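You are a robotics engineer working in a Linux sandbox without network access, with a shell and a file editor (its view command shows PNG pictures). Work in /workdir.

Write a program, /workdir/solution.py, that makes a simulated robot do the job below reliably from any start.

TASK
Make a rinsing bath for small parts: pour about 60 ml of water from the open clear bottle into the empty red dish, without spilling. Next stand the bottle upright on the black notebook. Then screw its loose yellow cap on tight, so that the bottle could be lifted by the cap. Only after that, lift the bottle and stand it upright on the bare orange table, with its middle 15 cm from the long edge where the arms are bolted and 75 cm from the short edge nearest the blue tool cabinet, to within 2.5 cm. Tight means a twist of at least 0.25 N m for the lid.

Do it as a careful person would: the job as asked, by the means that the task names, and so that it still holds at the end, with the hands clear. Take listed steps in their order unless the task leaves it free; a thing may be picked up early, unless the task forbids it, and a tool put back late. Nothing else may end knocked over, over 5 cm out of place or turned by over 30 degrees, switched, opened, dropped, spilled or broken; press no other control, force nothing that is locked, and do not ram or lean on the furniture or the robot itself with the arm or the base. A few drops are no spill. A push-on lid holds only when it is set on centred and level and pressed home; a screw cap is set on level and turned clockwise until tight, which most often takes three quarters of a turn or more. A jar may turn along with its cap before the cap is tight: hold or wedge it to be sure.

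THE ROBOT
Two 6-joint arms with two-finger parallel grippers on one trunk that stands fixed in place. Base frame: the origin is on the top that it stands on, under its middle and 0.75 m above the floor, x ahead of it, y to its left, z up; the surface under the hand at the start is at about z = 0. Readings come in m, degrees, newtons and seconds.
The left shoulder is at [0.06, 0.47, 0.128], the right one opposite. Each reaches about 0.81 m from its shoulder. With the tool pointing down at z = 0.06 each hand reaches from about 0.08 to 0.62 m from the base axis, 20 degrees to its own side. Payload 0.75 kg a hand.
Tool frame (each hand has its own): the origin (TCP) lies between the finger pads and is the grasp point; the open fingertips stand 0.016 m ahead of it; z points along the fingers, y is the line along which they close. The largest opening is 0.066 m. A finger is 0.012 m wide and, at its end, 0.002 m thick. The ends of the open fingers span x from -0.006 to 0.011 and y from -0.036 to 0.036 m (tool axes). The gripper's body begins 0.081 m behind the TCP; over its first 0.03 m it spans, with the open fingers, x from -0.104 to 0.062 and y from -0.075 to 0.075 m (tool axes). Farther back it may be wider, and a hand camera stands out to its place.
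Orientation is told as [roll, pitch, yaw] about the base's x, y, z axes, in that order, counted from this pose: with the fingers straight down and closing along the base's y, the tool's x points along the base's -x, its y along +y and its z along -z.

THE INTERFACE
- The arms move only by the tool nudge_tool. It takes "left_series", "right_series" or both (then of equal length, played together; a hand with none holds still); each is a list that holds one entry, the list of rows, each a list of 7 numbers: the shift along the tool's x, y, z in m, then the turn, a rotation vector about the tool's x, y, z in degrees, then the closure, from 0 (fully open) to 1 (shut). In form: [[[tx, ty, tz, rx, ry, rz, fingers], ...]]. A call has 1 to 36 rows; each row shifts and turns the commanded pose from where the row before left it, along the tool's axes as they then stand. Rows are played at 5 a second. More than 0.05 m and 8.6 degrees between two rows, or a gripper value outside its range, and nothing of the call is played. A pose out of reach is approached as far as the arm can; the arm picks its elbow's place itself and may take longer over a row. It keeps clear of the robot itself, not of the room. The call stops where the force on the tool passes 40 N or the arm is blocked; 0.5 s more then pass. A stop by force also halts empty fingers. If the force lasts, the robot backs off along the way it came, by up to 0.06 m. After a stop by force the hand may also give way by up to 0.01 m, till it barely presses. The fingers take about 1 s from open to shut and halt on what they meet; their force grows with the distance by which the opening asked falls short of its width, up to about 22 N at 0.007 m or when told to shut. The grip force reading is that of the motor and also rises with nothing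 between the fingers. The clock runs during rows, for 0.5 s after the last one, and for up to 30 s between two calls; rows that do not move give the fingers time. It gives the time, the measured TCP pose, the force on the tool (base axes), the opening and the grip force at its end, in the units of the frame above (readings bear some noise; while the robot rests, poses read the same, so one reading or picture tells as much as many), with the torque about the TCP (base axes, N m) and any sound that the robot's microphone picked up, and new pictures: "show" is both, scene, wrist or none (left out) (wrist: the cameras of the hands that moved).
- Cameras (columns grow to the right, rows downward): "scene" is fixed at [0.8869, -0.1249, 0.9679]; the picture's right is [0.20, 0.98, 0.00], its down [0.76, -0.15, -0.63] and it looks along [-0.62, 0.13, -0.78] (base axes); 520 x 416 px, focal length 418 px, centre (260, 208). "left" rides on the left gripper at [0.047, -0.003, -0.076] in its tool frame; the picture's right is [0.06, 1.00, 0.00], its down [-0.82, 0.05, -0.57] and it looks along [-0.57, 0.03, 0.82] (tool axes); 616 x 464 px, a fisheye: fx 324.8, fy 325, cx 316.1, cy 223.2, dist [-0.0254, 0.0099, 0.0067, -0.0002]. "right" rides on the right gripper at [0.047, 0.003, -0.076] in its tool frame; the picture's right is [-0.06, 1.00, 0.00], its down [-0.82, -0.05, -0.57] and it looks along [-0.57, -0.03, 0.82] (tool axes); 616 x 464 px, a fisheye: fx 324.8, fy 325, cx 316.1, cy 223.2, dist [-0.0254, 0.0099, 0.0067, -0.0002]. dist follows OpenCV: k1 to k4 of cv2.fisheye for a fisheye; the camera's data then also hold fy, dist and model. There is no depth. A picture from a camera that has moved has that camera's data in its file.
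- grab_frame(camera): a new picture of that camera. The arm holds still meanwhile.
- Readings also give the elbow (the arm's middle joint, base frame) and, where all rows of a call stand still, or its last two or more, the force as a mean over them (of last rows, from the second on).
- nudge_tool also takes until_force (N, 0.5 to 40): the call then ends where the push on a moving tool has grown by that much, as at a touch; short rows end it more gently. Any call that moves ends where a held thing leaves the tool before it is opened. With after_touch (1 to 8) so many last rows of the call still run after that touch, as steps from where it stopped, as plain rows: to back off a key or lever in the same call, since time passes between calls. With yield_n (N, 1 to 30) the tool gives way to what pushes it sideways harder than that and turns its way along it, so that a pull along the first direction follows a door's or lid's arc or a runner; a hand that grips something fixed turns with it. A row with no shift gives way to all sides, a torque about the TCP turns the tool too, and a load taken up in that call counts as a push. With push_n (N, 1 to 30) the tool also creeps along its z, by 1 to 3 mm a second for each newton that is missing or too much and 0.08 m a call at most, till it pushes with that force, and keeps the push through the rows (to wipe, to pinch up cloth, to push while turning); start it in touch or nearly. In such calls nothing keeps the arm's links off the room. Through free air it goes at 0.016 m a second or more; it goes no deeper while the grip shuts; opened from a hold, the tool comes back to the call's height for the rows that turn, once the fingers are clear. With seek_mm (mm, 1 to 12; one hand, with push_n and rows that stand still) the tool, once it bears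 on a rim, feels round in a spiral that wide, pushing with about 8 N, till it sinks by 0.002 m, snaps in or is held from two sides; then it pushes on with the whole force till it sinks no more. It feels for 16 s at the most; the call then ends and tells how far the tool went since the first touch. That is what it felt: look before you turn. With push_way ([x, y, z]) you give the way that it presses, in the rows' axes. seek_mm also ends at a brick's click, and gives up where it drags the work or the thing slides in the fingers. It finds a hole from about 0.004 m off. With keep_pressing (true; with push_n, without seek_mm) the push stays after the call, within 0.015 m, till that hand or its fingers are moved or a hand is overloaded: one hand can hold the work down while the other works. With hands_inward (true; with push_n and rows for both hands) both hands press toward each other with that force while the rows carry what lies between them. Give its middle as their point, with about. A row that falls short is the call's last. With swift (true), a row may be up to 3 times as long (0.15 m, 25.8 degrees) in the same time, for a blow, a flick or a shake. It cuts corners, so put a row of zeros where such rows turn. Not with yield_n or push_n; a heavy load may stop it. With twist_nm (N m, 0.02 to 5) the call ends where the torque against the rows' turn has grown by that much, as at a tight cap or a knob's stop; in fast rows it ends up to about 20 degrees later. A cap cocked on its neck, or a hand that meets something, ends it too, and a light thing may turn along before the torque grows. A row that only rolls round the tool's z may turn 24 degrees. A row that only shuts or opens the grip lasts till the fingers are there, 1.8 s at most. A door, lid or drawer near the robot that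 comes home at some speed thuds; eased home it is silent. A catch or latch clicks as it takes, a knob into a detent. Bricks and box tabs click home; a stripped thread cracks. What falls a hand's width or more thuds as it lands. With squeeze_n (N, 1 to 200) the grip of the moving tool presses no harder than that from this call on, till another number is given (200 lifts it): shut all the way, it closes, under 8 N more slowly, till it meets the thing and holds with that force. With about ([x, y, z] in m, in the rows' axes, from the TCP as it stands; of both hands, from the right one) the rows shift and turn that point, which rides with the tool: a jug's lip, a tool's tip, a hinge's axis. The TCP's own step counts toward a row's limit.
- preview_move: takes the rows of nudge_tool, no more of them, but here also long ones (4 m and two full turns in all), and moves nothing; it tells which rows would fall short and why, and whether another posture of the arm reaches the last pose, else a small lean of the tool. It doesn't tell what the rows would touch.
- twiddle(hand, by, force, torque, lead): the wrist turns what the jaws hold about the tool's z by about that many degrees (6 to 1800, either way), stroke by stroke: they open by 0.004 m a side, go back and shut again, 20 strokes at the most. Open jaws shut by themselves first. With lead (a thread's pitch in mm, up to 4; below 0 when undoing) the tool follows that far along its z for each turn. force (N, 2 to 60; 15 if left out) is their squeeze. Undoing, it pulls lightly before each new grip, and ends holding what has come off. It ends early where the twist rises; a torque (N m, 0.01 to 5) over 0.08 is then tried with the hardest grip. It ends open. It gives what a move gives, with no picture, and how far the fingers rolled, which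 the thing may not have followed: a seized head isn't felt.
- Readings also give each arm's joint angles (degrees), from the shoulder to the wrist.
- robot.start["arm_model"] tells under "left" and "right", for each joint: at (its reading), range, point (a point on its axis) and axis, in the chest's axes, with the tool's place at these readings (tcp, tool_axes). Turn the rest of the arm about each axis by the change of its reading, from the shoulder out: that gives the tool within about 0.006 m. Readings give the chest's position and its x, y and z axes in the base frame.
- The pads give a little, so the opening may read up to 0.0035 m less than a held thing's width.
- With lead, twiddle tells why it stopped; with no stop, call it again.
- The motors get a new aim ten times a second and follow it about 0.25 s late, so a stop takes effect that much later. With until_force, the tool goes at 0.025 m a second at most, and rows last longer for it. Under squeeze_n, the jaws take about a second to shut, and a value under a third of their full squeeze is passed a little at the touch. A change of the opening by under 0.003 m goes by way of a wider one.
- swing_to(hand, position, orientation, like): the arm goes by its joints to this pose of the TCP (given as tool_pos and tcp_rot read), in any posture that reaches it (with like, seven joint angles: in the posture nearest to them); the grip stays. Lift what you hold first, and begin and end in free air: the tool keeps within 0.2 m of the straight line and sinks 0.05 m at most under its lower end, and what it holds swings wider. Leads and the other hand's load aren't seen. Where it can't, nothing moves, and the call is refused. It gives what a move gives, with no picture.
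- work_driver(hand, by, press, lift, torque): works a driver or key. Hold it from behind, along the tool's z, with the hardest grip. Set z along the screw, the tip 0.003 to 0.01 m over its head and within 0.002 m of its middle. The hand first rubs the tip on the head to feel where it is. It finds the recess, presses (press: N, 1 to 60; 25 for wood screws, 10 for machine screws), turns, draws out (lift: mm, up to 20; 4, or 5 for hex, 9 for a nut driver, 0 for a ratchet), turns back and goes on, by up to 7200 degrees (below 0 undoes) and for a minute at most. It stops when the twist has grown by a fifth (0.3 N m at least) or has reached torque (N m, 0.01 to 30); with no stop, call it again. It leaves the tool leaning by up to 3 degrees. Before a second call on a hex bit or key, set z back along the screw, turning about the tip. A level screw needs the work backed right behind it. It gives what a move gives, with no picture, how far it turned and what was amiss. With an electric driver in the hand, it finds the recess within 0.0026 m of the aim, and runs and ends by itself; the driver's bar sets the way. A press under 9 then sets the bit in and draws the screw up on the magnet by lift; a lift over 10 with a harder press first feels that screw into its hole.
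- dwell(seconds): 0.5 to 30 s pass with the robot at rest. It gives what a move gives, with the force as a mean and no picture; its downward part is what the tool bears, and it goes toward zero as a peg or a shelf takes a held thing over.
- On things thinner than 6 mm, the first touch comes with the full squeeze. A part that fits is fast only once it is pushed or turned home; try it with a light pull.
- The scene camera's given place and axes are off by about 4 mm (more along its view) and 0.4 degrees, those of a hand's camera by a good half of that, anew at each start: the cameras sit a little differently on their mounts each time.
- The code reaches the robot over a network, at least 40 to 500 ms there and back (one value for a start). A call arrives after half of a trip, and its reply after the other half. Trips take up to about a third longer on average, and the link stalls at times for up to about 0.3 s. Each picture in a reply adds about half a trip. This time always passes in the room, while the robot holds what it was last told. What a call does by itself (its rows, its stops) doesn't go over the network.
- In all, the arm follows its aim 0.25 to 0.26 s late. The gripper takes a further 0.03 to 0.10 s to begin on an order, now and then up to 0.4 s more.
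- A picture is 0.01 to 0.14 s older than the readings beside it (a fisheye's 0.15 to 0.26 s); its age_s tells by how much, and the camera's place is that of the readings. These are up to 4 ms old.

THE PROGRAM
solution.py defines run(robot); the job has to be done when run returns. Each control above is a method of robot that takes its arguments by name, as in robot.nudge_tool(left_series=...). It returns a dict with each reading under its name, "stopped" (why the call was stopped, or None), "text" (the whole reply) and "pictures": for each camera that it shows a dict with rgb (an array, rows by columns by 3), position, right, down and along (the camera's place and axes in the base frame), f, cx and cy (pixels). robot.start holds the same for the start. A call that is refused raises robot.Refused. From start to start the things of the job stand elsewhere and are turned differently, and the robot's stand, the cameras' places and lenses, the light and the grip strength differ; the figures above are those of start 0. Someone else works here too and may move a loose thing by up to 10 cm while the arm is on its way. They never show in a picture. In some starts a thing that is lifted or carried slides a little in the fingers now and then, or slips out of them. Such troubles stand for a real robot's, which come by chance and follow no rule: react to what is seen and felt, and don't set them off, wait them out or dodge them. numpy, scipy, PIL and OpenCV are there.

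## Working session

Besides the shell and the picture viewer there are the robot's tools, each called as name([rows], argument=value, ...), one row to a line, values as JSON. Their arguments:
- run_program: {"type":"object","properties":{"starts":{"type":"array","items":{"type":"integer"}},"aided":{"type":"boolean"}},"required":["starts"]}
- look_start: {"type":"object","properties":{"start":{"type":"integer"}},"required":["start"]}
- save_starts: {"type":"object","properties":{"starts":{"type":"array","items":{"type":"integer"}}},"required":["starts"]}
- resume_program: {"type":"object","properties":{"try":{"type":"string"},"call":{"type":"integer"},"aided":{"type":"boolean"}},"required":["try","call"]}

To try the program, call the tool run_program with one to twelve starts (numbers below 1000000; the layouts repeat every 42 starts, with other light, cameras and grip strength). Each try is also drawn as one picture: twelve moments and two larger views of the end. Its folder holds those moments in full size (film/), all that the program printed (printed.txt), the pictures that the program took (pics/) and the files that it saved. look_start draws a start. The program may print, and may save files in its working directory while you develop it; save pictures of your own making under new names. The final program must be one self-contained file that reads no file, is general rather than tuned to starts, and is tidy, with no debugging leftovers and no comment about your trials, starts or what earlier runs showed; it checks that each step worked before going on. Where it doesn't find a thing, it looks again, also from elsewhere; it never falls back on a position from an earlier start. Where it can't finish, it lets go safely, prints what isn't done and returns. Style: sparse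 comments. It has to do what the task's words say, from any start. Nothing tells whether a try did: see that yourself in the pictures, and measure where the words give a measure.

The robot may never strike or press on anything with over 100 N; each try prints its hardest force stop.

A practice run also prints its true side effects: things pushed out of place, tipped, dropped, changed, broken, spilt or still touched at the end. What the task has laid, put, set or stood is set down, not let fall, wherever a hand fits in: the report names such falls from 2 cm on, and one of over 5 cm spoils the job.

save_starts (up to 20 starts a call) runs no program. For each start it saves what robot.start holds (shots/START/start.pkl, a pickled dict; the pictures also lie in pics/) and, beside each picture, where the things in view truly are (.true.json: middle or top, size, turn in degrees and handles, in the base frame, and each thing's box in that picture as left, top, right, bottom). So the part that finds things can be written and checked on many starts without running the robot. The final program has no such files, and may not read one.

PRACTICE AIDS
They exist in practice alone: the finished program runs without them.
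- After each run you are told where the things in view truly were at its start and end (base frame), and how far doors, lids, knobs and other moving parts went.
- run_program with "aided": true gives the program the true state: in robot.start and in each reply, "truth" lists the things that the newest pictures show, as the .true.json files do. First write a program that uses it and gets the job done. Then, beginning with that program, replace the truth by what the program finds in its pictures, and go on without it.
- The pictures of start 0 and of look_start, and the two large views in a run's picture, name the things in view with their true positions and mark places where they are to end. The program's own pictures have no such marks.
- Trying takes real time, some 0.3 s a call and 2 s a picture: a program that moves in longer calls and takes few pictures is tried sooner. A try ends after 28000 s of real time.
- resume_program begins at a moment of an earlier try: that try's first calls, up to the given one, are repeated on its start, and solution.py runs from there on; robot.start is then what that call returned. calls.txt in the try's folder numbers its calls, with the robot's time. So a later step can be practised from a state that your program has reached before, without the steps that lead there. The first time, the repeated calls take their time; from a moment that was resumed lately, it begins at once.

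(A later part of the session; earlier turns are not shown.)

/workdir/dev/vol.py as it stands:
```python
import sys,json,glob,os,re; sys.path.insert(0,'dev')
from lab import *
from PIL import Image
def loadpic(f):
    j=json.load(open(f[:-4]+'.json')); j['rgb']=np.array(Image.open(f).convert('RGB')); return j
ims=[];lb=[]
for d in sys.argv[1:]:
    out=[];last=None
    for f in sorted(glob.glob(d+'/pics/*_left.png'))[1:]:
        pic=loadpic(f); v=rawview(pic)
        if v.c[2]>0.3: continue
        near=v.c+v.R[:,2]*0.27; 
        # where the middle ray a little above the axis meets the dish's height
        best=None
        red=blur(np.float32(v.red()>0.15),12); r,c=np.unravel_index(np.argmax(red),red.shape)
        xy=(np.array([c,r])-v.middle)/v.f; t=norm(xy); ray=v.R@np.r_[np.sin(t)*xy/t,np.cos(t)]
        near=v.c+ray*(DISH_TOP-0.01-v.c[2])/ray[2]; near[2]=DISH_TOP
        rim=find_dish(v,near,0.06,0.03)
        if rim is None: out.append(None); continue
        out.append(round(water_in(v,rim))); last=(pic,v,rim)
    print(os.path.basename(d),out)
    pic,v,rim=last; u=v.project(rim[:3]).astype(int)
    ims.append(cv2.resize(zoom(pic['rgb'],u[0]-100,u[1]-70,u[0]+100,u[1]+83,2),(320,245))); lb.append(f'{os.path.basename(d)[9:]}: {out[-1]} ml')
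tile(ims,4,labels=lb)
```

View /workdir/dev/v.png

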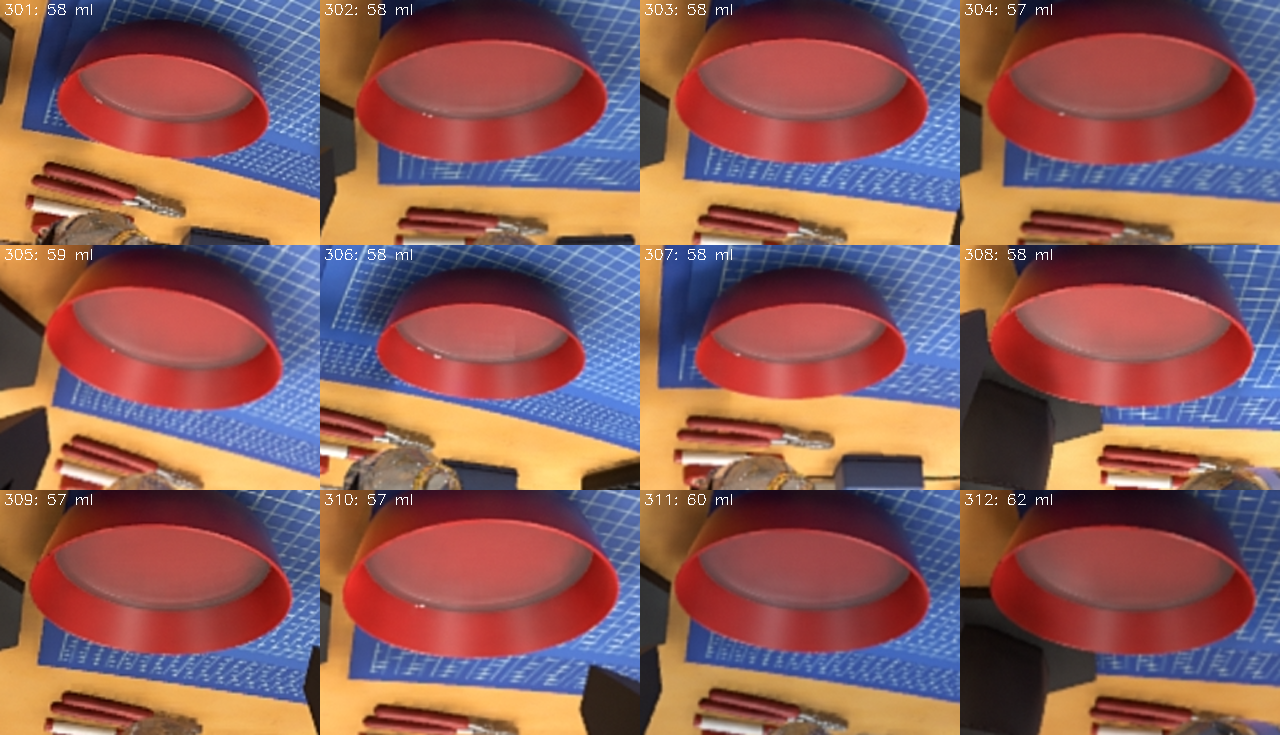

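run_program(starts=[313,314,315,316,317,318,319,320,321,322,323,324], aided=false)

```text
start 313: the program ran to its end; ended at 569 s after 391 calls; force stops 0; side effects: none; picture: runs/051_start313/film.png
truly, at the start (base frame, m): water bottle middle [0.03, -0.136, 0.107], turned 58.0 degrees; red parts dish middle [0.237, -0.363, 0.023], turned 86.0 degrees; notebook middle [0.408, -0.241, 0.013], turned 69.0 degrees; table front strip top [0.04, 0.2, 0.0], turned -90.0 degrees; front port wheel middle [0.455, 0.426, 0.144], turned to -0.0 degrees (shut 0.0, open 360.0); mouse cord middle [0.387, 0.5, 0.006]; mouse scroll wheel middle [0.366, 0.294, 0.025], turned to 0.0 degrees (shut 0.0, open 360.0); computer mouse middle [0.357, 0.263, 0.019], turned -106.0 degrees; green wire spool middle [0.572, 0.425, 0.056], turned -90.0 degrees; rear port wheel middle [0.404, -0.04, 0.178], turned to -0.0 degrees (shut 0.0, open 360.0); lid middle [0.08, -0.25, 0.007], turned -90.0 degrees; pendant reverse key middle [0.306, 0.791, 0.033], slid to -0.0 (shut 0.0, open 0.002)
truly, at the end (base frame, m): water bottle middle [0.052, -0.198, 0.107], turned -66.0 degrees; red parts dish middle [0.237, -0.362, 0.023], turned 86.0 degrees; notebook middle [0.408, -0.24, 0.013], turned 68.0 degrees; table front strip top [0.04, 0.2, 0.0], turned -90.0 degrees; front port wheel middle [0.455, 0.426, 0.144], turned to -0.0 degrees (shut 0.0, open 360.0); lid middle [0.052, -0.198, 0.21], turned 57.0 degrees; mouse cord middle [0.387, 0.5, 0.006]; computer mouse middle [0.357, 0.263, 0.019], turned -106.0 degrees; green wire spool middle [0.572, 0.425, 0.056], turned -90.0 degrees; rear port wheel middle [0.404, -0.04, 0.178], turned to -0.0 degrees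 (shut 0.0, open 360.0)
truly, parts that move: front port wheel turns from 0 (shut) to 360 (open) degrees: -0 at the start, -0 to -0 on the way, -0 at the end; mouse scroll wheel turns from 0 (shut) to 360 (open) degrees: 0 at the start, 0 to 0 on the way, 0 at the end; rear port wheel turns from 0 (shut) to 360 (open) degrees: -0 at the start, -0 to -0 on the way, -0 at the end; pendant reverse key slides from 0 (shut) to 2 (open) mm: -0 at the start, -0 to -0 on the way, -0 at the end; red stop button slides from 0 (shut) to 6 (open) mm: 0 at the start, 0 to 0 on the way, 0 at the end; battery isolator knob turns from 0 (shut) to 90 (open) degrees: 90 at the start, 90 to 90 on the way, 90 at the end

start 314: the program ran to its end; ended at 570 s after 337 calls; force stops 0; side effects: none; picture: runs/051_start314/film.png
truly, at the start (base frame, m): water bottle middle [0.041, -0.103, 0.107], turned -51.0 degrees; red parts dish middle [0.18, -0.308, 0.023], turned -90.0 degrees; notebook middle [0.341, -0.371, 0.013], turned -105.0 degrees; table front strip top [-0.01, 0.2, 0.0], turned -90.0 degrees; front port wheel middle [0.405, 0.426, 0.144], turned to -0.0 degrees (shut 0.0, open 360.0); rear port wheel middle [0.354, -0.04, 0.178], turned to -0.0 degrees (shut 0.0, open 360.0); mouse cord middle [0.337, 0.5, 0.006]; green wire spool middle [0.522, 0.425, 0.056], turned -90.0 degrees; mouse scroll wheel middle [0.316, 0.294, 0.025], turned to 0.0 degrees (shut 0.0, open 360.0); computer mouse middle [0.307, 0.263, 0.019], turned -106.0 degrees; small cutting mat middle [0.44, -0.226, 0.005], turned -89.0 degrees; lid middle [0.03, -0.25, 0.007], turned -90.0 degrees
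truly, at the end (base frame, m): water bottle middle [0.001, -0.198, 0.107], turned -132.0 degrees; red parts dish middle [0.18, -0.307, 0.023], turned -90.0 degrees; notebook middle [0.341, -0.371, 0.013], turned -105.0 degrees; table front strip top [-0.01, 0.2, 0.0], turned -90.0 degrees; front port wheel middle [0.405, 0.426, 0.144], turned to -0.0 degrees (shut 0.0, open 360.0); lid middle [0.001, -0.198, 0.21], turned 92.0 degrees; mouse cord middle [0.337, 0.5, 0.006]; rear port wheel middle [0.354, -0.04, 0.178], turned to -0.0 degrees (shut 0.0, open 360.0); green wire spool middle [0.522, 0.425, 0.056], turned -90.0 degrees; computer mouse middle [0.307, 0.263, 0.019], turned -106.0 degrees; small cutting mat middle [0.44, -0.226, 0.005], turned -89.0 degrees
truly, parts that move: front port wheel turns from 0 (shut) to 360 (open) degrees: -0 at the start, -0 to -0 on the way, -0 at the end; rear port wheel turns from 0 (shut) to 360 (open) degrees: -0 at the start, -0 to -0 on the way, -0 at the end; mouse scroll wheel turns from 0 (shut) to 360 (open) degrees: 0 at the start, 0 to 0 on the way, 0 at the end; red stop button slides from 0 (shut) to 6 (open) mm: 0 at the start, 0 to 0 on the way, 0 at the end

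start 315: the program ran to its end; ended at 486 s after 344 calls; force stops 1, the hardest at 40 N; side effects: none; picture: runs/051_start315/film.png
truly, at the start (base frame, m): water bottle middle [0.128, -0.108, 0.107], turned -29.0 degrees; red parts dish middle [0.262, -0.302, 0.023], turned 41.0 degrees; notebook middle [0.465, -0.299, 0.013], turned 76.0 degrees; table front strip top [0.04, 0.15, 0.0], turned -90.0 degrees; front port wheel middle [0.455, 0.376, 0.144], turned to -0.0 degrees (shut 0.0, open 360.0); mouse cord middle [0.387, 0.45, 0.006]; pliers middle [0.289, -0.678, 0.008], turned -10.0 degrees; mouse scroll wheel middle [0.365, 0.244, 0.025], turned to 0.0 degrees (shut 0.0, open 360.0); green wire spool middle [0.572, 0.375, 0.056], turned -90.0 degrees; pendant reverse key middle [0.306, 0.741, 0.033], slid to -0.0 (shut 0.0, open 0.002); small cutting mat middle [0.49, -0.276, 0.005], turned -89.0 degrees; computer mouse middle [0.357, 0.213, 0.019], turned -106.0 degrees; pendant power knob middle [0.259, 0.764, 0.037], turned to 0.0 degrees (shut 0.0, open 90.0); rear port wheel middle [0.404, -0.09, 0.178], turned to -0.0 degrees (shut 0.0, open 360.0); pendant spin key middle [0.302, 0.77, 0.033], slid to -0.0 (shut 0.0, open 0.002); marker pen middle [0.27, -0.755, 0.009], turned -6.0 degrees
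truly, at the end (base frame, m): water bottle middle [0.058, -0.257, 0.107], turned -122.0 degrees; red parts dish middle [0.262, -0.302, 0.023], turned 41.0 degrees; notebook middle [0.466, -0.299, 0.013], turned 76.0 degrees; table front strip top [0.04, 0.15, 0.0], turned -90.0 degrees; front port wheel middle [0.455, 0.376, 0.144], turned to -0.0 degrees (shut 0.0, open 360.0); mouse cord middle [0.387, 0.45, 0.006]; lid middle [0.058, -0.257, 0.21], turned 73.0 degrees; pliers middle [0.289, -0.678, 0.008], turned -10.0 degrees; green wire spool middle [0.572, 0.375, 0.056], turned -90.0 degrees; small cutting mat middle [0.49, -0.276, 0.005], turned -89.0 degrees; computer mouse middle [0.357, 0.213, 0.019], turned -106.0 degrees; rear port wheel middle [0.404, -0.09, 0.178], turned to -0.0 degrees (shut 0.0, open 360.0); marker pen middle [0.27, -0.755, 0.009], turned -6.0 degrees; battery pack middle [0.47, -0.77, 0.024], turned -80.0 degrees; short cross screwdriver middle [0.696, -0.527, 0.017], turned -3.0 degrees
truly, parts that move: front port wheel turns from 0 (shut) to 360 (open) degrees: -0 at the start, -0 to -0 on the way, -0 at the end; mouse scroll wheel turns from 0 (shut) to 360 (open) degrees: 0 at the start, 0 to 0 on the way, 0 at the end; pendant reverse key slides from 0 (shut) to 2 (open) mm: -0 at the start, -0 to -0 on the way, -0 at the end; pendant power knob turns from 0 (shut) to 90 (open) degrees: 0 at the start, 0 to 0 on the way, 0 at the end; rear port wheel turns from 0 (shut) to 360 (open) degrees: -0 at the start, -0 to -0 on the way, -0 at the end; pendant spin key slides from 0 (shut) to 2 (open) mm: -0 at the start, -0 to -0 on the way, -0 at the end; pendant forward key slides from 0 (shut) to 2 (open) mm: -0 at the start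, -0 to -0 on the way, -0 at the end; drill chuck turns from 0 (shut) to 360 (open) degrees: -0 at the start, -0 to -0 on the way, -0 at the end

start 316: the program ran to its end; ended at 585 s after 382 calls; force stops 1, the hardest at 40 N; side effects: none; picture: runs/051_start316/film.png
truly, at the start (base frame, m): water bottle middle [0.088, -0.109, 0.107], turned -167.0 degrees; red parts dish middle [0.18, -0.307, 0.023], turned -90.0 degrees; notebook middle [0.398, -0.226, 0.013], turned 29.0 degrees; front port wheel middle [0.405, 0.426, 0.144], turned to -0.0 degrees (shut 0.0, open 360.0); mouse cord middle [0.337, 0.5, 0.006]; deck screw middle [0.559, 0.223, 0.347], turned -90.0 degrees; mouse scroll wheel middle [0.315, 0.294, 0.025], turned to 0.0 degrees (shut 0.0, open 360.0); computer mouse middle [0.307, 0.263, 0.019], turned -106.0 degrees; rear port wheel middle [0.354, -0.04, 0.178], turned to -0.0 degrees (shut 0.0, open 360.0); pliers middle [0.24, -0.628, 0.008], turned -10.0 degrees; small cutting mat middle [0.44, -0.226, 0.005], turned -89.0 degrees; lid middle [0.03, -0.25, 0.007], turned -90.0 degrees
truly, at the end (base frame, m): water bottle middle [-0.003, -0.195, 0.107], turned 169.0 degrees; red parts dish middle [0.18, -0.307, 0.023], turned -90.0 degrees; notebook middle [0.398, -0.226, 0.013], turned 28.0 degrees; front port wheel middle [0.405, 0.426, 0.144], turned to -0.0 degrees (shut 0.0, open 360.0); mouse cord middle [0.337, 0.5, 0.006]; lid middle [-0.003, -0.195, 0.21], turned 57.0 degrees; deck screw middle [0.56, 0.223, 0.347], turned -90.0 degrees; computer mouse middle [0.307, 0.263, 0.019], turned -106.0 degrees; rear port wheel middle [0.354, -0.04, 0.178], turned to -0.0 degrees (shut 0.0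, open 360.0); small cutting mat middle [0.44, -0.226, 0.005], turned -89.0 degrees; pliers middle [0.24, -0.628, 0.008], turned -10.0 degrees
truly, parts that move: front port wheel turns from 0 (shut) to 360 (open) degrees: -0 at the start, -0 to -0 on the way, -0 at the end; mouse scroll wheel turns from 0 (shut) to 360 (open) degrees: 0 at the start, 0 to 0 on the way, 0 at the end; rear port wheel turns from 0 (shut) to 360 (open) degrees: -0 at the start, -0 to -0 on the way, -0 at the end; red stop button slides from 0 (shut) to 6 (open) mm: 0 at the start, 0 to 0 on the way, 0 at the end; battery isolator knob turns from 0 (shut) to 90 (open) degrees: 90 at the start, 90 to 90 on the way, 90 at the end; drill chuck turns from 0 (shut) to 360 (open) degrees: -0 at the start, -0 to -0 on the way, -0 at the end

start 317: the program ran to its end; ended at 503 s after 334 calls; force stops 0; side effects: none; picture: runs/051_start317/film.png
truly, at the start (base frame, m): water bottle middle [0.079, -0.112, 0.107], turned -24.0 degrees; red parts dish middle [0.209, -0.242, 0.023], turned -99.0 degrees; notebook middle [0.38, -0.31, 0.013], turned -143.0 degrees; table front strip top [-0.01, 0.2, 0.0], turned -90.0 degrees; front port wheel middle [0.405, 0.426, 0.144], turned to -0.0 degrees (shut 0.0, open 360.0); rear port wheel middle [0.354, -0.04, 0.178], turned to -0.0 degrees (shut 0.0, open 360.0); mouse cord middle [0.337, 0.5, 0.006]; green wire spool middle [0.522, 0.425, 0.056], turned -90.0 degrees; mouse scroll wheel middle [0.316, 0.294, 0.025], turned to 0.0 degrees (shut 0.0, open 360.0); computer mouse middle [0.307, 0.263, 0.019], turned -106.0 degrees; small cutting mat middle [0.44, -0.226, 0.005], turned -89.0 degrees; lid middle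 [0.03, -0.25, 0.007], turned -90.0 degrees
truly, at the end (base frame, m): water bottle middle [0.006, -0.206, 0.107], turned -115.0 degrees; red parts dish middle [0.209, -0.242, 0.023], turned -99.0 degrees; notebook middle [0.38, -0.309, 0.013], turned -143.0 degrees; table front strip top [-0.01, 0.2, 0.0], turned -90.0 degrees; front port wheel middle [0.405, 0.426, 0.144], turned to -0.0 degrees (shut 0.0, open 360.0); lid middle [0.006, -0.206, 0.21], turned 80.0 degrees; rear port wheel middle [0.354, -0.04, 0.178], turned to -0.0 degrees (shut 0.0, open 360.0); mouse cord middle [0.337, 0.5, 0.006]; mouse scroll wheel middle [0.316, 0.294, 0.025], turned to 0.0 degrees (shut 0.0, open 360.0); green wire spool middle [0.522, 0.425, 0.056], turned -90.0 degrees; small cutting mat middle [0.44, -0.226, 0.005], turned -89.0 degrees; computer mouse middle [0.307, 0.263, 0.019], turned -106.0 degrees
truly, parts that move: front port wheel turns from 0 (shut) to 360 (open) degrees: -0 at the start, -0 to -0 on the way, -0 at the end; rear port wheel turns from 0 (shut) to 360 (open) degrees: -0 at the start, -0 to -0 on the way, -0 at the end; mouse scroll wheel turns from 0 (shut) to 360 (open) degrees: 0 at the start, 0 to 0 on the way, 0 at the end; red stop button slides from 0 (shut) to 6 (open) mm: 0 at the start, 0 to 0 on the way, 0 at the end; battery isolator knob turns from 0 (shut) to 90 (open) degrees: 90 at the start, 90 to 90 on the way, 90 at the end

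start 318: the program ran to its end; ended at 627 s after 352 calls; force stops 0; side effects: none; picture: runs/051_start318/film.png
truly, at the start (base frame, m): water bottle middle [0.045, -0.136, 0.107], turned 118.0 degrees; red parts dish middle [0.23, -0.358, 0.023], turned -90.0 degrees; notebook middle [0.415, -0.378, 0.013], turned -48.0 degrees; table front strip top [0.04, 0.15, 0.0], turned -90.0 degrees; front port wheel middle [0.455, 0.376, 0.144], turned to -0.0 degrees (shut 0.0, open 360.0); mouse cord middle [0.387, 0.45, 0.006]; mouse scroll wheel middle [0.365, 0.244, 0.025], turned to 0.0 degrees (shut 0.0, open 360.0); pliers middle [0.289, -0.678, 0.008], turned -10.0 degrees; pendant reverse key middle [0.306, 0.741, 0.033], slid to -0.0 (shut 0.0, open 0.002); computer mouse middle [0.357, 0.213, 0.019], turned -106.0 degrees; rear port wheel middle [0.404, -0.09, 0.178], turned to -0.0 degrees (shut 0.0, open 360.0); lid middle [0.08, -0.3, 0.007], turned -90.0 degrees; small cutting mat middle [0.49, -0.276, 0.005], turned -89.0 degrees; pendant power knob middle [0.259, 0.764, 0.037], turned to 0.0 degrees (shut 0.0, open 90.0); pendant spin key middle [0.302, 0.77, 0.033], slid to -0.0 (shut 0.0, open 0.002); marker pen middle [0.27, -0.755, 0.009], turned -6.0 degrees
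truly, at the end (base frame, m): water bottle middle [0.053, -0.252, 0.107], turned 35.0 degrees; red parts dish middle [0.23, -0.357, 0.023], turned -90.0 degrees; notebook middle [0.415, -0.378, 0.013], turned -48.0 degrees; table front strip top [0.04, 0.15, 0.0], turned -90.0 degrees; front port wheel middle [0.455, 0.376, 0.144], turned to -0.0 degrees (shut 0.0, open 360.0); mouse cord middle [0.387, 0.45, 0.006]; lid middle [0.053, -0.252, 0.21], turned 93.0 degrees; mouse scroll wheel middle [0.365, 0.244, 0.025], turned to 0.0 degrees (shut 0.0, open 360.0); pliers middle [0.289, -0.678, 0.008], turned -10.0 degrees; rear port wheel middle [0.404, -0.09, 0.178], turned to -0.0 degrees (shut 0.0, open 360.0); small cutting mat middle [0.49, -0.276, 0.005], turned -89.0 degrees; computer mouse middle [0.357, 0.213, 0.019], turned -106.0 degrees; marker pen middle [0.27, -0.755, 0.009], turned -6.0 degrees
truly, parts that move: front port wheel turns from 0 (shut) to 360 (open) degrees: -0 at the start, -0 to -0 on the way, -0 at the end; mouse scroll wheel turns from 0 (shut) to 360 (open) degrees: 0 at the start, 0 to 0 on the way, 0 at the end; pendant reverse key slides from 0 (shut) to 2 (open) mm: -0 at the start, -0 to -0 on the way, -0 at the end; rear port wheel turns from 0 (shut) to 360 (open) degrees: -0 at the start, -0 to -0 on the way, -0 at the end; pendant power knob turns from 0 (shut) to 90 (open) degrees: 0 at the start, 0 to 0 on the way, 0 at the end; pendant spin key slides from 0 (shut) to 2 (open) mm: -0 at the start, -0 to -0 on the way, -0 at the end; pendant forward key slides from 0 (shut) to 2 (open) mm: -0 at the start, -0 to -0 on the way, -0 at the end

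start 319: the program ran to its end; ended at 454 s after 320 calls; force stops 0; side effects: none; picture: runs/051_start319/film.png
truly, at the start (base frame, m): water bottle middle [0.058, -0.171, 0.107], turned 75.0 degrees; red parts dish middle [0.18, -0.308, 0.023], turned -90.0 degrees; notebook middle [0.374, -0.276, 0.013], turned -164.0 degrees; table front strip top [-0.01, 0.2, 0.0], turned -90.0 degrees; front port wheel middle [0.405, 0.426, 0.144], turned to -0.0 degrees (shut 0.0, open 360.0); mouse cord middle [0.337, 0.5, 0.006]; mouse scroll wheel middle [0.316, 0.294, 0.025], turned to 0.0 degrees (shut 0.0, open 360.0); small cutting mat middle [0.44, -0.226, 0.005], turned -89.0 degrees; rear port wheel middle [0.354, -0.04, 0.178], turned to -0.0 degrees (shut 0.0, open 360.0); computer mouse middle [0.307, 0.263, 0.019], turned -106.0 degrees; short cross screwdriver middle [0.646, -0.477, 0.017], turned -3.0 degrees; medium flat screwdriver middle [0.659, -0.507, 0.017], turned -3.0 degrees; large cutting mat middle [0.575, -0.209, 0.002], turned -89.0 degrees; pliers middle [0.239, -0.628, 0.008], turned -10.0 degrees; spool half middle [0.481, 0.235, 0.015], turned -90.0 degrees; pendant reverse key middle [0.256, 0.791, 0.033], slid to -0.0 (shut 0.0, open 0.002)
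truly, at the end (base frame, m): water bottle middle [0.002, -0.195, 0.107], turned 2.0 degrees; red parts dish middle [0.18, -0.307, 0.023], turned -90.0 degrees; notebook middle [0.375, -0.275, 0.013], turned -165.0 degrees; table front strip top [-0.01, 0.2, 0.0], turned -90.0 degrees; front port wheel middle [0.405, 0.426, 0.144], turned to -0.0 degrees (shut 0.0, open 360.0); mouse cord middle [0.337, 0.5, 0.006]; small cutting mat middle [0.44, -0.226, 0.005], turned -89.0 degrees; rear port wheel middle [0.354, -0.04, 0.178], turned to -0.0 degrees (shut 0.0, open 360.0); computer mouse middle [0.307, 0.263, 0.019], turned -106.0 degrees; lid middle [0.002, -0.195, 0.21], turned 101.0 degrees; short cross screwdriver middle [0.646, -0.477, 0.017], turned -3.0 degrees; medium flat screwdriver middle [0.659, -0.507, 0.017], turned -3.0 degrees; large cutting mat middle [0.575, -0.209, 0.002], turned -89.0 degrees; pliers middle [0.239, -0.628, 0.008], turned -10.0 degrees; spool half middle [0.481, 0.235, 0.015], turned -90.0 degrees
truly, parts that move: front port wheel turns from 0 (shut) to 360 (open) degrees: -0 at the start, -0 to -0 on the way, -0 at the end; mouse scroll wheel turns from 0 (shut) to 360 (open) degrees: 0 at the start, 0 to 0 on the way, 0 at the end; rear port wheel turns from 0 (shut) to 360 (open) degrees: -0 at the start, -0 to -0 on the way, -0 at the end; pendant reverse key slides from 0 (shut) to 2 (open) mm: -0 at the start, -0 to -0 on the way, -0 at the end; battery isolator knob turns from 0 (shut) to 90 (open) degrees: 90 at the start, 90 to 90 on the way, 90 at the end; red stop button slides from 0 (shut) to 6 (open) mm: 0 at the start, 0 to 0 on the way, 0 at the end

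start 320: the program ran to its end; ended at 636 s after 469 calls; force stops 0; side effects: none; picture: runs/051_start320/film.png
truly, at the start (base frame, m): water bottle middle [0.107, -0.104, 0.107], turned -44.0 degrees; red parts dish middle [0.23, -0.358, 0.023], turned -90.0 degrees; notebook middle [0.418, -0.374, 0.013], turned 91.0 degrees; table front strip top [0.04, 0.15, 0.0], turned -90.0 degrees; front port wheel middle [0.455, 0.376, 0.144], turned to -0.0 degrees (shut 0.0, open 360.0); rear port wheel middle [0.404, -0.09, 0.178], turned to -0.0 degrees (shut 0.0, open 360.0); mouse cord middle [0.387, 0.45, 0.006]; lid middle [0.08, -0.3, 0.007], turned -90.0 degrees; small cutting mat middle [0.49, -0.276, 0.005], turned -89.0 degrees; mouse scroll wheel middle [0.365, 0.244, 0.025], turned to 0.0 degrees (shut 0.0, open 360.0); pendant reverse key middle [0.306, 0.741, 0.033], slid to -0.0 (shut 0.0, open 0.002); computer mouse middle [0.357, 0.213, 0.019], turned -106.0 degrees; pendant power knob middle [0.259, 0.764, 0.037], turned to 0.0 degrees (shut 0.0, open 90.0); pendant spin key middle [0.302, 0.77, 0.033], slid to -0.0 (shut 0.0, open 0.002); radio pendant middle [0.327, 0.774, 0.015], turned -82.0 degrees; pendant forward key middle [0.298, 0.8, 0.033], slid to -0.0 (shut 0.0, open 0.002)
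truly, at the end (base frame, m): water bottle middle [0.051, -0.254, 0.107], turned -40.0 degrees; red parts dish middle [0.23, -0.357, 0.023], turned -90.0 degrees; notebook middle [0.418, -0.374, 0.013], turned 91.0 degrees; table front strip top [0.04, 0.15, 0.0], turned -90.0 degrees; lid middle [0.051, -0.254, 0.21], turned 112.0 degrees; front port wheel middle [0.455, 0.376, 0.144], turned to -0.0 degrees (shut 0.0, open 360.0); rear port wheel middle [0.404, -0.09, 0.178], turned to -0.0 degrees (shut 0.0, open 360.0); mouse cord middle [0.387, 0.45, 0.006]; small cutting mat middle [0.49, -0.276, 0.005], turned -89.0 degrees; computer mouse middle [0.357, 0.213, 0.019], turned -106.0 degrees; radio pendant middle [0.327, 0.774, 0.015], turned -82.0 degrees
truly, parts that move: front port wheel turns from 0 (shut) to 360 (open) degrees: -0 at the start, -0 to -0 on the way, -0 at the end; rear port wheel turns from 0 (shut) to 360 (open) degrees: -0 at the start, -0 to -0 on the way, -0 at the end; mouse scroll wheel turns from 0 (shut) to 360 (open) degrees: 0 at the start, 0 to 0 on the way, 0 at the end; pendant reverse key slides from 0 (shut) to 2 (open) mm: -0 at the start, -0 to -0 on the way, -0 at the end; pendant power knob turns from 0 (shut) to 90 (open) degrees: 0 at the start, 0 to 0 on the way, 0 at the end; pendant spin key slides from 0 (shut) to 2 (open) mm: -0 at the start, -0 to -0 on the way, -0 at the end; pendant forward key slides from 0 (shut) to 2 (open) mm: -0 at the start, -0 to -0 on the way, -0 at the end

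start 321: the program ran to its end; ended at 541 s after 335 calls; force stops 0; side effects: none; picture: runs/051_start321/film.png
truly, at the start (base frame, m): water bottle middle [0.032, -0.217, 0.107], turned 4.0 degrees; red parts dish middle [0.23, -0.358, 0.023], turned -90.0 degrees; notebook middle [0.408, -0.284, 0.013], turned 69.0 degrees; table front strip top [0.04, 0.15, 0.0], turned -90.0 degrees; front port wheel middle [0.455, 0.376, 0.144], turned to -0.0 degrees (shut 0.0, open 360.0); rear port wheel middle [0.404, -0.09, 0.178], turned to -0.0 degrees (shut 0.0, open 360.0); mouse cord middle [0.387, 0.45, 0.006]; lid middle [0.08, -0.3, 0.007], turned -90.0 degrees; mouse scroll wheel middle [0.365, 0.244, 0.025], turned to 0.0 degrees (shut 0.0, open 360.0); green wire spool middle [0.572, 0.375, 0.056], turned -90.0 degrees; small cutting mat middle [0.49, -0.276, 0.005], turned -89.0 degrees; pendant reverse key middle [0.306, 0.741, 0.033], slid to -0.0 (shut 0.0, open 0.002); computer mouse middle [0.357, 0.213, 0.019], turned -106.0 degrees; pendant power knob middle [0.259, 0.764, 0.037], turned to 0.0 degrees (shut 0.0, open 90.0); pendant spin key middle [0.302, 0.77, 0.033], slid to -0.0 (shut 0.0, open 0.002)
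truly, at the end (base frame, m): water bottle middle [0.054, -0.251, 0.107], turned -34.0 degrees; red parts dish middle [0.23, -0.358, 0.023], turned -90.0 degrees; notebook middle [0.408, -0.284, 0.013], turned 69.0 degrees; table front strip top [0.04, 0.15, 0.0], turned -90.0 degrees; lid middle [0.054, -0.251, 0.21], turned 75.0 degrees; front port wheel middle [0.455, 0.376, 0.144], turned to -0.0 degrees (shut 0.0, open 360.0); rear port wheel middle [0.404, -0.09, 0.178], turned to -0.0 degrees (shut 0.0, open 360.0); mouse cord middle [0.387, 0.45, 0.006]; small cutting mat middle [0.49, -0.276, 0.005], turned -89.0 degrees; computer mouse middle [0.357, 0.213, 0.019], turned -106.0 degrees
truly, parts that move: front port wheel turns from 0 (shut) to 360 (open) degrees: -0 at the start, -0 to -0 on the way, -0 at the end; rear port wheel turns from 0 (shut) to 360 (open) degrees: -0 at the start, -0 to -0 on the way, -0 at the end; mouse scroll wheel turns from 0 (shut) to 360 (open) degrees: 0 at the start, 0 to 0 on the way, 0 at the end; pendant reverse key slides from 0 (shut) to 2 (open) mm: -0 at the start, -0 to -0 on the way, -0 at the end; pendant power knob turns from 0 (shut) to 90 (open) degrees: 0 at the start, 0 to 0 on the way, 0 at the end; pendant spin key slides from 0 (shut) to 2 (open) mm: -0 at the start, -0 to -0 on the way, -0 at the end; battery isolator knob turns from 0 (shut) to 90 (open) degrees: 90 at the start, 90 to 90 on the way, 90 at the end; red stop button slides from 0 (shut) to 6 (open) mm: 0 at the start, 0 to 0 on the way, 0 at the end

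start 322: the program ran to its end; ended at 506 s after 358 calls; force stops 0; side effects: none; picture: runs/051_start322/film.png
truly, at the start (base frame, m): water bottle middle [0.003, -0.165, 0.107], turned -86.0 degrees; red parts dish middle [0.18, -0.308, 0.023], turned -90.0 degrees; notebook middle [0.385, -0.196, 0.013], turned -149.0 degrees; table front strip top [-0.01, 0.2, 0.0], turned -90.0 degrees; front port wheel middle [0.405, 0.426, 0.144], turned to -0.0 degrees (shut 0.0, open 360.0); mouse cord middle [0.337, 0.5, 0.006]; mouse scroll wheel middle [0.316, 0.294, 0.025], turned to 0.0 degrees (shut 0.0, open 360.0); small cutting mat middle [0.44, -0.226, 0.005], turned -89.0 degrees; computer mouse middle [0.307, 0.263, 0.019], turned -106.0 degrees; rear port wheel middle [0.354, -0.04, 0.178], turned to -0.0 degrees (shut 0.0, open 360.0); short cross screwdriver middle [0.646, -0.477, 0.017], turned -3.0 degrees; pliers middle [0.239, -0.628, 0.008], turned -10.0 degrees; medium flat screwdriver middle [0.659, -0.507, 0.017], turned -3.0 degrees; large cutting mat middle [0.575, -0.209, 0.002], turned -89.0 degrees; pendant reverse key middle [0.256, 0.791, 0.033], slid to -0.0 (shut 0.0, open 0.002); spool half middle [0.481, 0.235, 0.015], turned -90.0 degrees
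truly, at the end (base frame, m): water bottle middle [-0.001, -0.196, 0.107], turned -173.0 degrees; red parts dish middle [0.18, -0.307, 0.023], turned -90.0 degrees; notebook middle [0.385, -0.195, 0.013], turned -150.0 degrees; table front strip top [-0.01, 0.2, 0.0], turned -90.0 degrees; front port wheel middle [0.405, 0.426, 0.144], turned to -0.0 degrees (shut 0.0, open 360.0); mouse cord middle [0.337, 0.5, 0.006]; small cutting mat middle [0.44, -0.226, 0.005], turned -89.0 degrees; computer mouse middle [0.307, 0.263, 0.019], turned -106.0 degrees; rear port wheel middle [0.354, -0.04, 0.178], turned to -0.0 degrees (shut 0.0, open 360.0); short cross screwdriver middle [0.646, -0.477, 0.017], turned -3.0 degrees; pliers middle [0.239, -0.628, 0.008], turned -10.0 degrees; medium flat screwdriver middle [0.659, -0.507, 0.017], turned -3.0 degrees; lid middle [-0.001, -0.196, 0.21], turned 89.0 degrees; large cutting mat middle [0.575, -0.209, 0.002], turned -89.0 degrees; spool half middle [0.481, 0.235, 0.015], turned -90.0 degrees; battery pack middle [0.42, -0.72, 0.024], turned -80.0 degrees
truly, parts that move: front port wheel turns from 0 (shut) to 360 (open) degrees: -0 at the start, -0 to -0 on the way, -0 at the end; mouse scroll wheel turns from 0 (shut) to 360 (open) degrees: 0 at the start, 0 to 0 on the way, 0 at the end; rear port wheel turns from 0 (shut) to 360 (open) degrees: -0 at the start, -0 to -0 on the way, -0 at the end; pendant reverse key slides from 0 (shut) to 2 (open) mm: -0 at the start, -0 to -0 on the way, -0 at the end; drill chuck turns from 0 (shut) to 360 (open) degrees: -0 at the start, -0 to -0 on the way, -0 at the end; battery isolator knob turns from 0 (shut) to 90 (open) degrees: 90 at the start, 90 to 90 on the way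, 90 at the end; red stop button slides from 0 (shut) to 6 (open) mm: 0 at the start, 0 to 0 on the way, 0 at the end

start 323: the program ran to its end; ended at 474 s after 336 calls; force stops 0; side effects: none; picture: runs/051_start323/film.png
truly, at the start (base frame, m): water bottle middle [0.057, -0.117, 0.107], turned 2.0 degrees; red parts dish middle [0.23, -0.358, 0.023], turned -90.0 degrees; notebook middle [0.403, -0.275, 0.013], turned -74.0 degrees; table front strip top [0.04, 0.15, 0.0], turned -90.0 degrees; front port wheel middle [0.455, 0.376, 0.144], turned to -0.0 degrees (shut 0.0, open 360.0); mouse cord middle [0.387, 0.45, 0.006]; mouse scroll wheel middle [0.365, 0.244, 0.025], turned to 0.0 degrees (shut 0.0, open 360.0); rear port wheel middle [0.404, -0.09, 0.178], turned to -0.0 degrees (shut 0.0, open 360.0); pendant reverse key middle [0.306, 0.741, 0.033], slid to -0.0 (shut 0.0, open 0.002); pliers middle [0.289, -0.678, 0.008], turned -10.0 degrees; small cutting mat middle [0.49, -0.276, 0.005], turned -89.0 degrees; computer mouse middle [0.357, 0.213, 0.019], turned -106.0 degrees; pendant power knob middle [0.259, 0.764, 0.037], turned to 0.0 degrees (shut 0.0, open 90.0); pendant spin key middle [0.302, 0.77, 0.033], slid to -0.0 (shut 0.0, open 0.002); lid middle [0.08, -0.3, 0.007], turned -90.0 degrees; radio pendant middle [0.327, 0.774, 0.015], turned -82.0 degrees
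truly, at the end (base frame, m): water bottle middle [0.059, -0.253, 0.107], turned -98.0 degrees; red parts dish middle [0.23, -0.357, 0.023], turned -90.0 degrees; notebook middle [0.403, -0.274, 0.013], turned -74.0 degrees; table front strip top [0.04, 0.15, 0.0], turned -90.0 degrees; front port wheel middle [0.455, 0.376, 0.144], turned to -0.0 degrees (shut 0.0, open 360.0); mouse cord middle [0.387, 0.45, 0.006]; lid middle [0.059, -0.253, 0.21], turned 79.0 degrees; rear port wheel middle [0.404, -0.09, 0.178], turned to -0.0 degrees (shut 0.0, open 360.0); small cutting mat middle [0.49, -0.276, 0.005], turned -89.0 degrees; computer mouse middle [0.357, 0.213, 0.019], turned -106.0 degrees; pliers middle [0.289, -0.678, 0.008], turned -10.0 degrees
truly, parts that move: front port wheel turns from 0 (shut) to 360 (open) degrees: -0 at the start, -0 to -0 on the way, -0 at the end; mouse scroll wheel turns from 0 (shut) to 360 (open) degrees: 0 at the start, 0 to 0 on the way, 0 at the end; rear port wheel turns from 0 (shut) to 360 (open) degrees: -0 at the start, -0 to -0 on the way, -0 at the end; pendant reverse key slides from 0 (shut) to 2 (open) mm: -0 at the start, -0 to -0 on the way, -0 at the end; pendant power knob turns from 0 (shut) to 90 (open) degrees: 0 at the start, 0 to 0 on the way, 0 at the end; pendant spin key slides from 0 (shut) to 2 (open) mm: -0 at the start, -0 to -0 on the way, -0 at the end; red stop button slides from 0 (shut) to 6 (open) mm: 0 at the start, 0 to 0 on the way, 0 at the end; battery isolator knob turns from 0 (shut) to 90 (open) degrees: 90 at the start, 90 to 90 on the way, 90 at the end

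start 324: the program ran to its end; ended at 632 s after 472 calls; force stops 1, the hardest at 40 N; side effects: none; picture: runs/051_start324/film.png
truly, at the start (base frame, m): water bottle middle [0.096, -0.1, 0.107], turned -55.0 degrees; red parts dish middle [0.307, -0.329, 0.023], turned -81.0 degrees; notebook middle [0.481, -0.341, 0.013], turned -93.0 degrees; table front strip top [0.04, 0.15, 0.0], turned -90.0 degrees; front port wheel middle [0.455, 0.376, 0.144], turned to -0.0 degrees (shut 0.0, open 360.0); mouse cord middle [0.387, 0.45, 0.006]; rear port wheel middle [0.404, -0.09, 0.178], turned to -0.0 degrees (shut 0.0, open 360.0); lid middle [0.08, -0.3, 0.007], turned -90.0 degrees; mouse scroll wheel middle [0.365, 0.244, 0.025], turned to 0.0 degrees (shut 0.0, open 360.0); small cutting mat middle [0.49, -0.276, 0.005], turned -89.0 degrees; green wire spool middle [0.572, 0.375, 0.056], turned -90.0 degrees; pendant reverse key middle [0.306, 0.741, 0.033], slid to -0.0 (shut 0.0, open 0.002); computer mouse middle [0.357, 0.213, 0.019], turned -106.0 degrees; pendant power knob middle [0.259, 0.764, 0.037], turned to 0.0 degrees (shut 0.0, open 90.0); pendant spin key middle [0.302, 0.77, 0.033], slid to -0.0 (shut 0.0, open 0.002); radio pendant middle [0.327, 0.774, 0.015], turned -82.0 degrees
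truly, at the end (base frame, m): water bottle middle [0.051, -0.25, 0.107], turned 175.0 degrees; red parts dish middle [0.307, -0.329, 0.023], turned -81.0 degrees; notebook middle [0.482, -0.341, 0.013], turned -94.0 degrees; table front strip top [0.04, 0.15, 0.0], turned -90.0 degrees; front port wheel middle [0.455, 0.376, 0.144], turned to -0.0 degrees (shut 0.0, open 360.0); lid middle [0.051, -0.25, 0.21], turned 48.0 degrees; rear port wheel middle [0.404, -0.09, 0.178], turned to -0.0 degrees (shut 0.0, open 360.0); mouse cord middle [0.387, 0.45, 0.006]; small cutting mat middle [0.49, -0.276, 0.005], turned -89.0 degrees; green wire spool middle [0.572, 0.375, 0.056], turned -90.0 degrees; computer mouse middle [0.357, 0.213, 0.019], turned -106.0 degrees
truly, parts that move: front port wheel turns from 0 (shut) to 360 (open) degrees: -0 at the start, -0 to -0 on the way, -0 at the end; rear port wheel turns from 0 (shut) to 360 (open) degrees: -0 at the start, -0 to -0 on the way, -0 at the end; mouse scroll wheel turns from 0 (shut) to 360 (open) degrees: 0 at the start, 0 to 0 on the way, 0 at the end; pendant reverse key slides from 0 (shut) to 2 (open) mm: -0 at the start, -0 to -0 on the way, -0 at the end; pendant power knob turns from 0 (shut) to 90 (open) degrees: 0 at the start, 0 to 0 on the way, 0 at the end; pendant spin key slides from 0 (shut) to 2 (open) mm: -0 at the start, -0 to -0 on the way, -0 at the end; pendant forward key slides from 0 (shut) to 2 (open) mm: -0 at the start, -0 to -0 on the way, -0 at the end; drill chuck turns from 0 (shut) to 360 (open) degrees: -0 at the start, -0 to -0 on the way, -0 at the end
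```

```bash
cd /workdir && cmp solution.py dev/final_v2.py && echo same && wc -c runs/051_*/printed.txt && for d in runs/051_*; do echo $d $(wc -l < $d/calls.txt) $(ls $d/pics | grep -c right.png) $(ls $d/pics | grep -c left.png); done; ls runs/051_start313; python dev/vol.py runs/051_*
```

```text
same
0 runs/051_start313/printed.txt
0 runs/051_start314/printed.txt
0 runs/051_start315/printed.txt
0 runs/051_start316/printed.txt
0 runs/051_start317/printed.txt
0 runs/051_start318/printed.txt
0 runs/051_start319/printed.txt
0 runs/051_start320/printed.txt
0 runs/051_start321/printed.txt
0 runs/051_start322/printed.txt
0 runs/051_start323/printed.txt
0 runs/051_start324/printed.txt
0 total
runs/051_start313 391 63 13
runs/051_start314 337 58 12
runs/051_start315 344 60 12
runs/051_start316 382 61 13
runs/051_start317 334 59 13
runs/051_start318 352 58 11
runs/051_start319 320 58 12
runs/051_start320 469 73 13
runs/051_start321 335 60 14
runs/051_start322 358 64 11
runs/051_start323 336 59 12
runs/051_start324 472 79 13
calls.txt
film
film.png
pics
printed.txt
solution.py
051_start313 [0, 0, 0, 0, 0, 39, 53, 53, 58]
051_start314 [0, 0, 0, 0, 0, 22, 51, 60]
051_start315 [0, 0, 0, 0, 0, 29, 52, 60]
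051_start316 [0, 0, 0, 0, 0, 39, 51, 54, 62]
051_start317 [0, 0, 0, 0, 0, 30, 54, 53, 66]
051_start318 [0, 0, 0, 0, 28, 50, 57]
051_start319 [0, 0, 0, 0, 21, 52, 53, 62]
051_start320 [0, 0, 0, 0, 0, 0, 33, 43, 60]
051_start321 [0, 0, 0, 0, 0, 0, 0, 25, 53, 57]
051_start322 [0, 0, 0, 0, 0, 30, 56]
051_start323 [0, 0, 0, 0, 17, 36, 54, 62]
051_start324 [0, 0, 0, 0, 0, 0, 22, 48, 57]
```

View /workdir/dev/v.png

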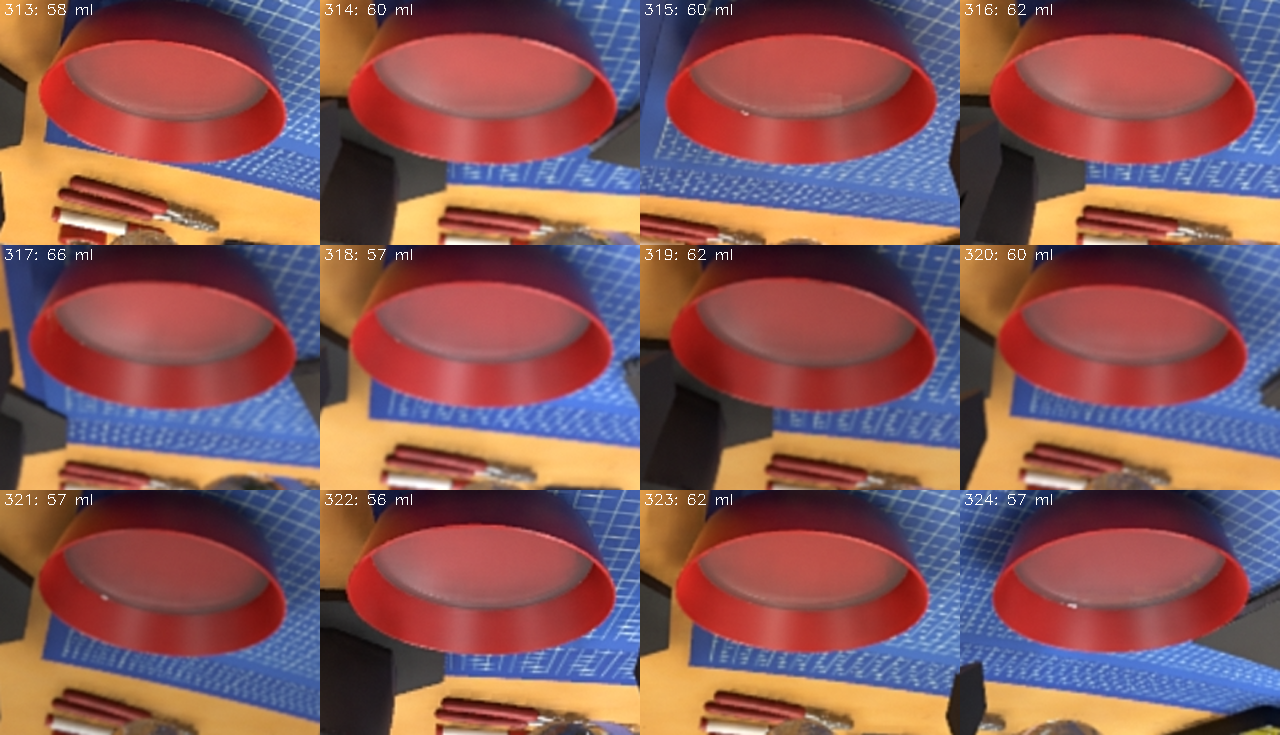

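```bash
cd /workdir && for s in 315 316 324; do echo == $s; grep -n -i -E "stop|force" runs/051_start$s/calls.txt | grep -v -i "until_force" | head -20; done; head -5 runs/051_start315/calls.txt; cat dev/vol.py
```

```text
== 315
== 316
== 324
1 4.2 s nudge_tool
2 6.2 s dwell
3 6.3 s grab_frame
4 11.1 s nudge_tool
5 13.2 s dwell
import sys,json,glob,os,re; sys.path.insert(0,'dev')
from lab import *
from PIL import Image
def loadpic(f):
    j=json.load(open(f[:-4]+'.json')); j['rgb']=np.array(Image.open(f).convert('RGB')); return j
ims=[];lb=[]
for d in sys.argv[1:]:
    out=[];last=None
    for f in sorted(glob.glob(d+'/pics/*_left.png'))[1:]:
        pic=loadpic(f); v=rawview(pic)
        if v.c[2]>0.3: continue
        near=v.c+v.R[:,2]*0.27; 
        # where the middle ray a little above the axis meets the dish's height
        best=None
        red=blur(np.float32(v.red()>0.15),12); r,c=np.unravel_index(np.argmax(red),red.shape)
        xy=(np.array([c,r])-v.middle)/v.f; t=norm(xy); ray=v.R@np.r_[np.sin(t)*xy/t,np.cos(t)]
        near=v.c+ray*(DISH_TOP-0.01-v.c[2])/ray[2]; near[2]=DISH_TOP
        rim=find_dish(v,near,0.06,0.03)
        if rim is None: out.append(None); continue
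        out.append(round(water_in(v,rim))); last=(pic,v,rim)
    print(os.path.basename(d),out)
    pic,v,rim=last; u=v.project(rim[:3]).astype(int)
    ims.append(cv2.resize(zoom(pic['rgb'],u[0]-100,u[1]-70,u[0]+100,u[1]+83,2),(320,245))); lb.append(f'{os.path.basename(d)[9:]}: {out[-1]} ml')
tile(ims,4,labels=lb)
```

```bash
cd /workdir && python - <<'E'
import re
for s in (313,315,316,320,324,314):
    L=[l.split() for l in open(f'runs/051_start{s}/calls.txt')]
    print('==',s, len(L), L[-1][1])
    print(' '.join((f"[{l[0]}:{l[3][:2]}@{float(l[1]):.0f}]" if l[3] in('twiddle','swing_to') else '') for l in L if l[3] in('twiddle','swing_to')))
    print(set(' '.join(l[3:]) for l in L))
E
ls runs/051_start324/film; ls runs/051_start324/pics | grep png | tr '\n' ' '
```

```text
== 313 391 568.7

{'nudge_tool', 'dwell', 'grab_frame'}
== 315 344 486.1

{'nudge_tool', 'dwell', 'grab_frame'}
== 316 382 585.0

{'nudge_tool', 'dwell', 'grab_frame'}
== 320 469 636.0

{'nudge_tool', 'dwell', 'grab_frame'}
== 324 472 631.6

{'nudge_tool', 'dwell', 'grab_frame'}
== 314 337 569.7

{'nudge_tool', 'dwell', 'grab_frame'}
00_0s.png
01_24s.png
02_59s.png
03_91s.png
04_123s.png
05_159s.png
06_212s.png
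07_263s.png
08_329s.png
09_437s.png
10_538s.png
11_632s.png
000_left.png 000_right.png 000_scene.png 004_right.png 008_right.png 012_right.png 016_right.png 019_right.png 023_right.png 027_right.png 030_right.png 033_right.png 035_right.png 039_left.png 043_right.png 048_right.png 053_right.png 061_right.png 063_right.png 066_right.png 072_left.png 076_left.png 077_right.png 084_left.png 085_right.png 091_left.png 092_right.png 099_left.png 100_right.png 106_left.png 107_right.png 113_left.png 114_right.png 120_left.png 121_right.png 127_left.png 128_right.png 133_left.png 136_right.png 140_right.png 144_left.png 145_right.png 166_right.png 168_right.png 170_right.png 174_right.png 178_right.png 180_right.png 183_right.png 192_right.png 209_right.png 217_right.png 219_right.png 224_right.png 225_right.png 229_right.png 231_right.png 234_right.png 235_right.png 249_right.png 262_right.png 270_right.png 276_right.png 284_right.png 302_right.png 312_right.png 334_right.png 354_right.png 378_right.png 382_right.png 385_right.png 392_right.png 394_right.png 396_right.png 398_right.png 402_right.png 423_right.png 425_right.png 430_right.png 435_right.png 442_right.png 444_right.png 446_right.png 448_right.png 472_right.png 477_right.png 480_right.png 487_right.png 489_right.png 491_right.png 493_right.png 496_right.png 515_right.png 
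```

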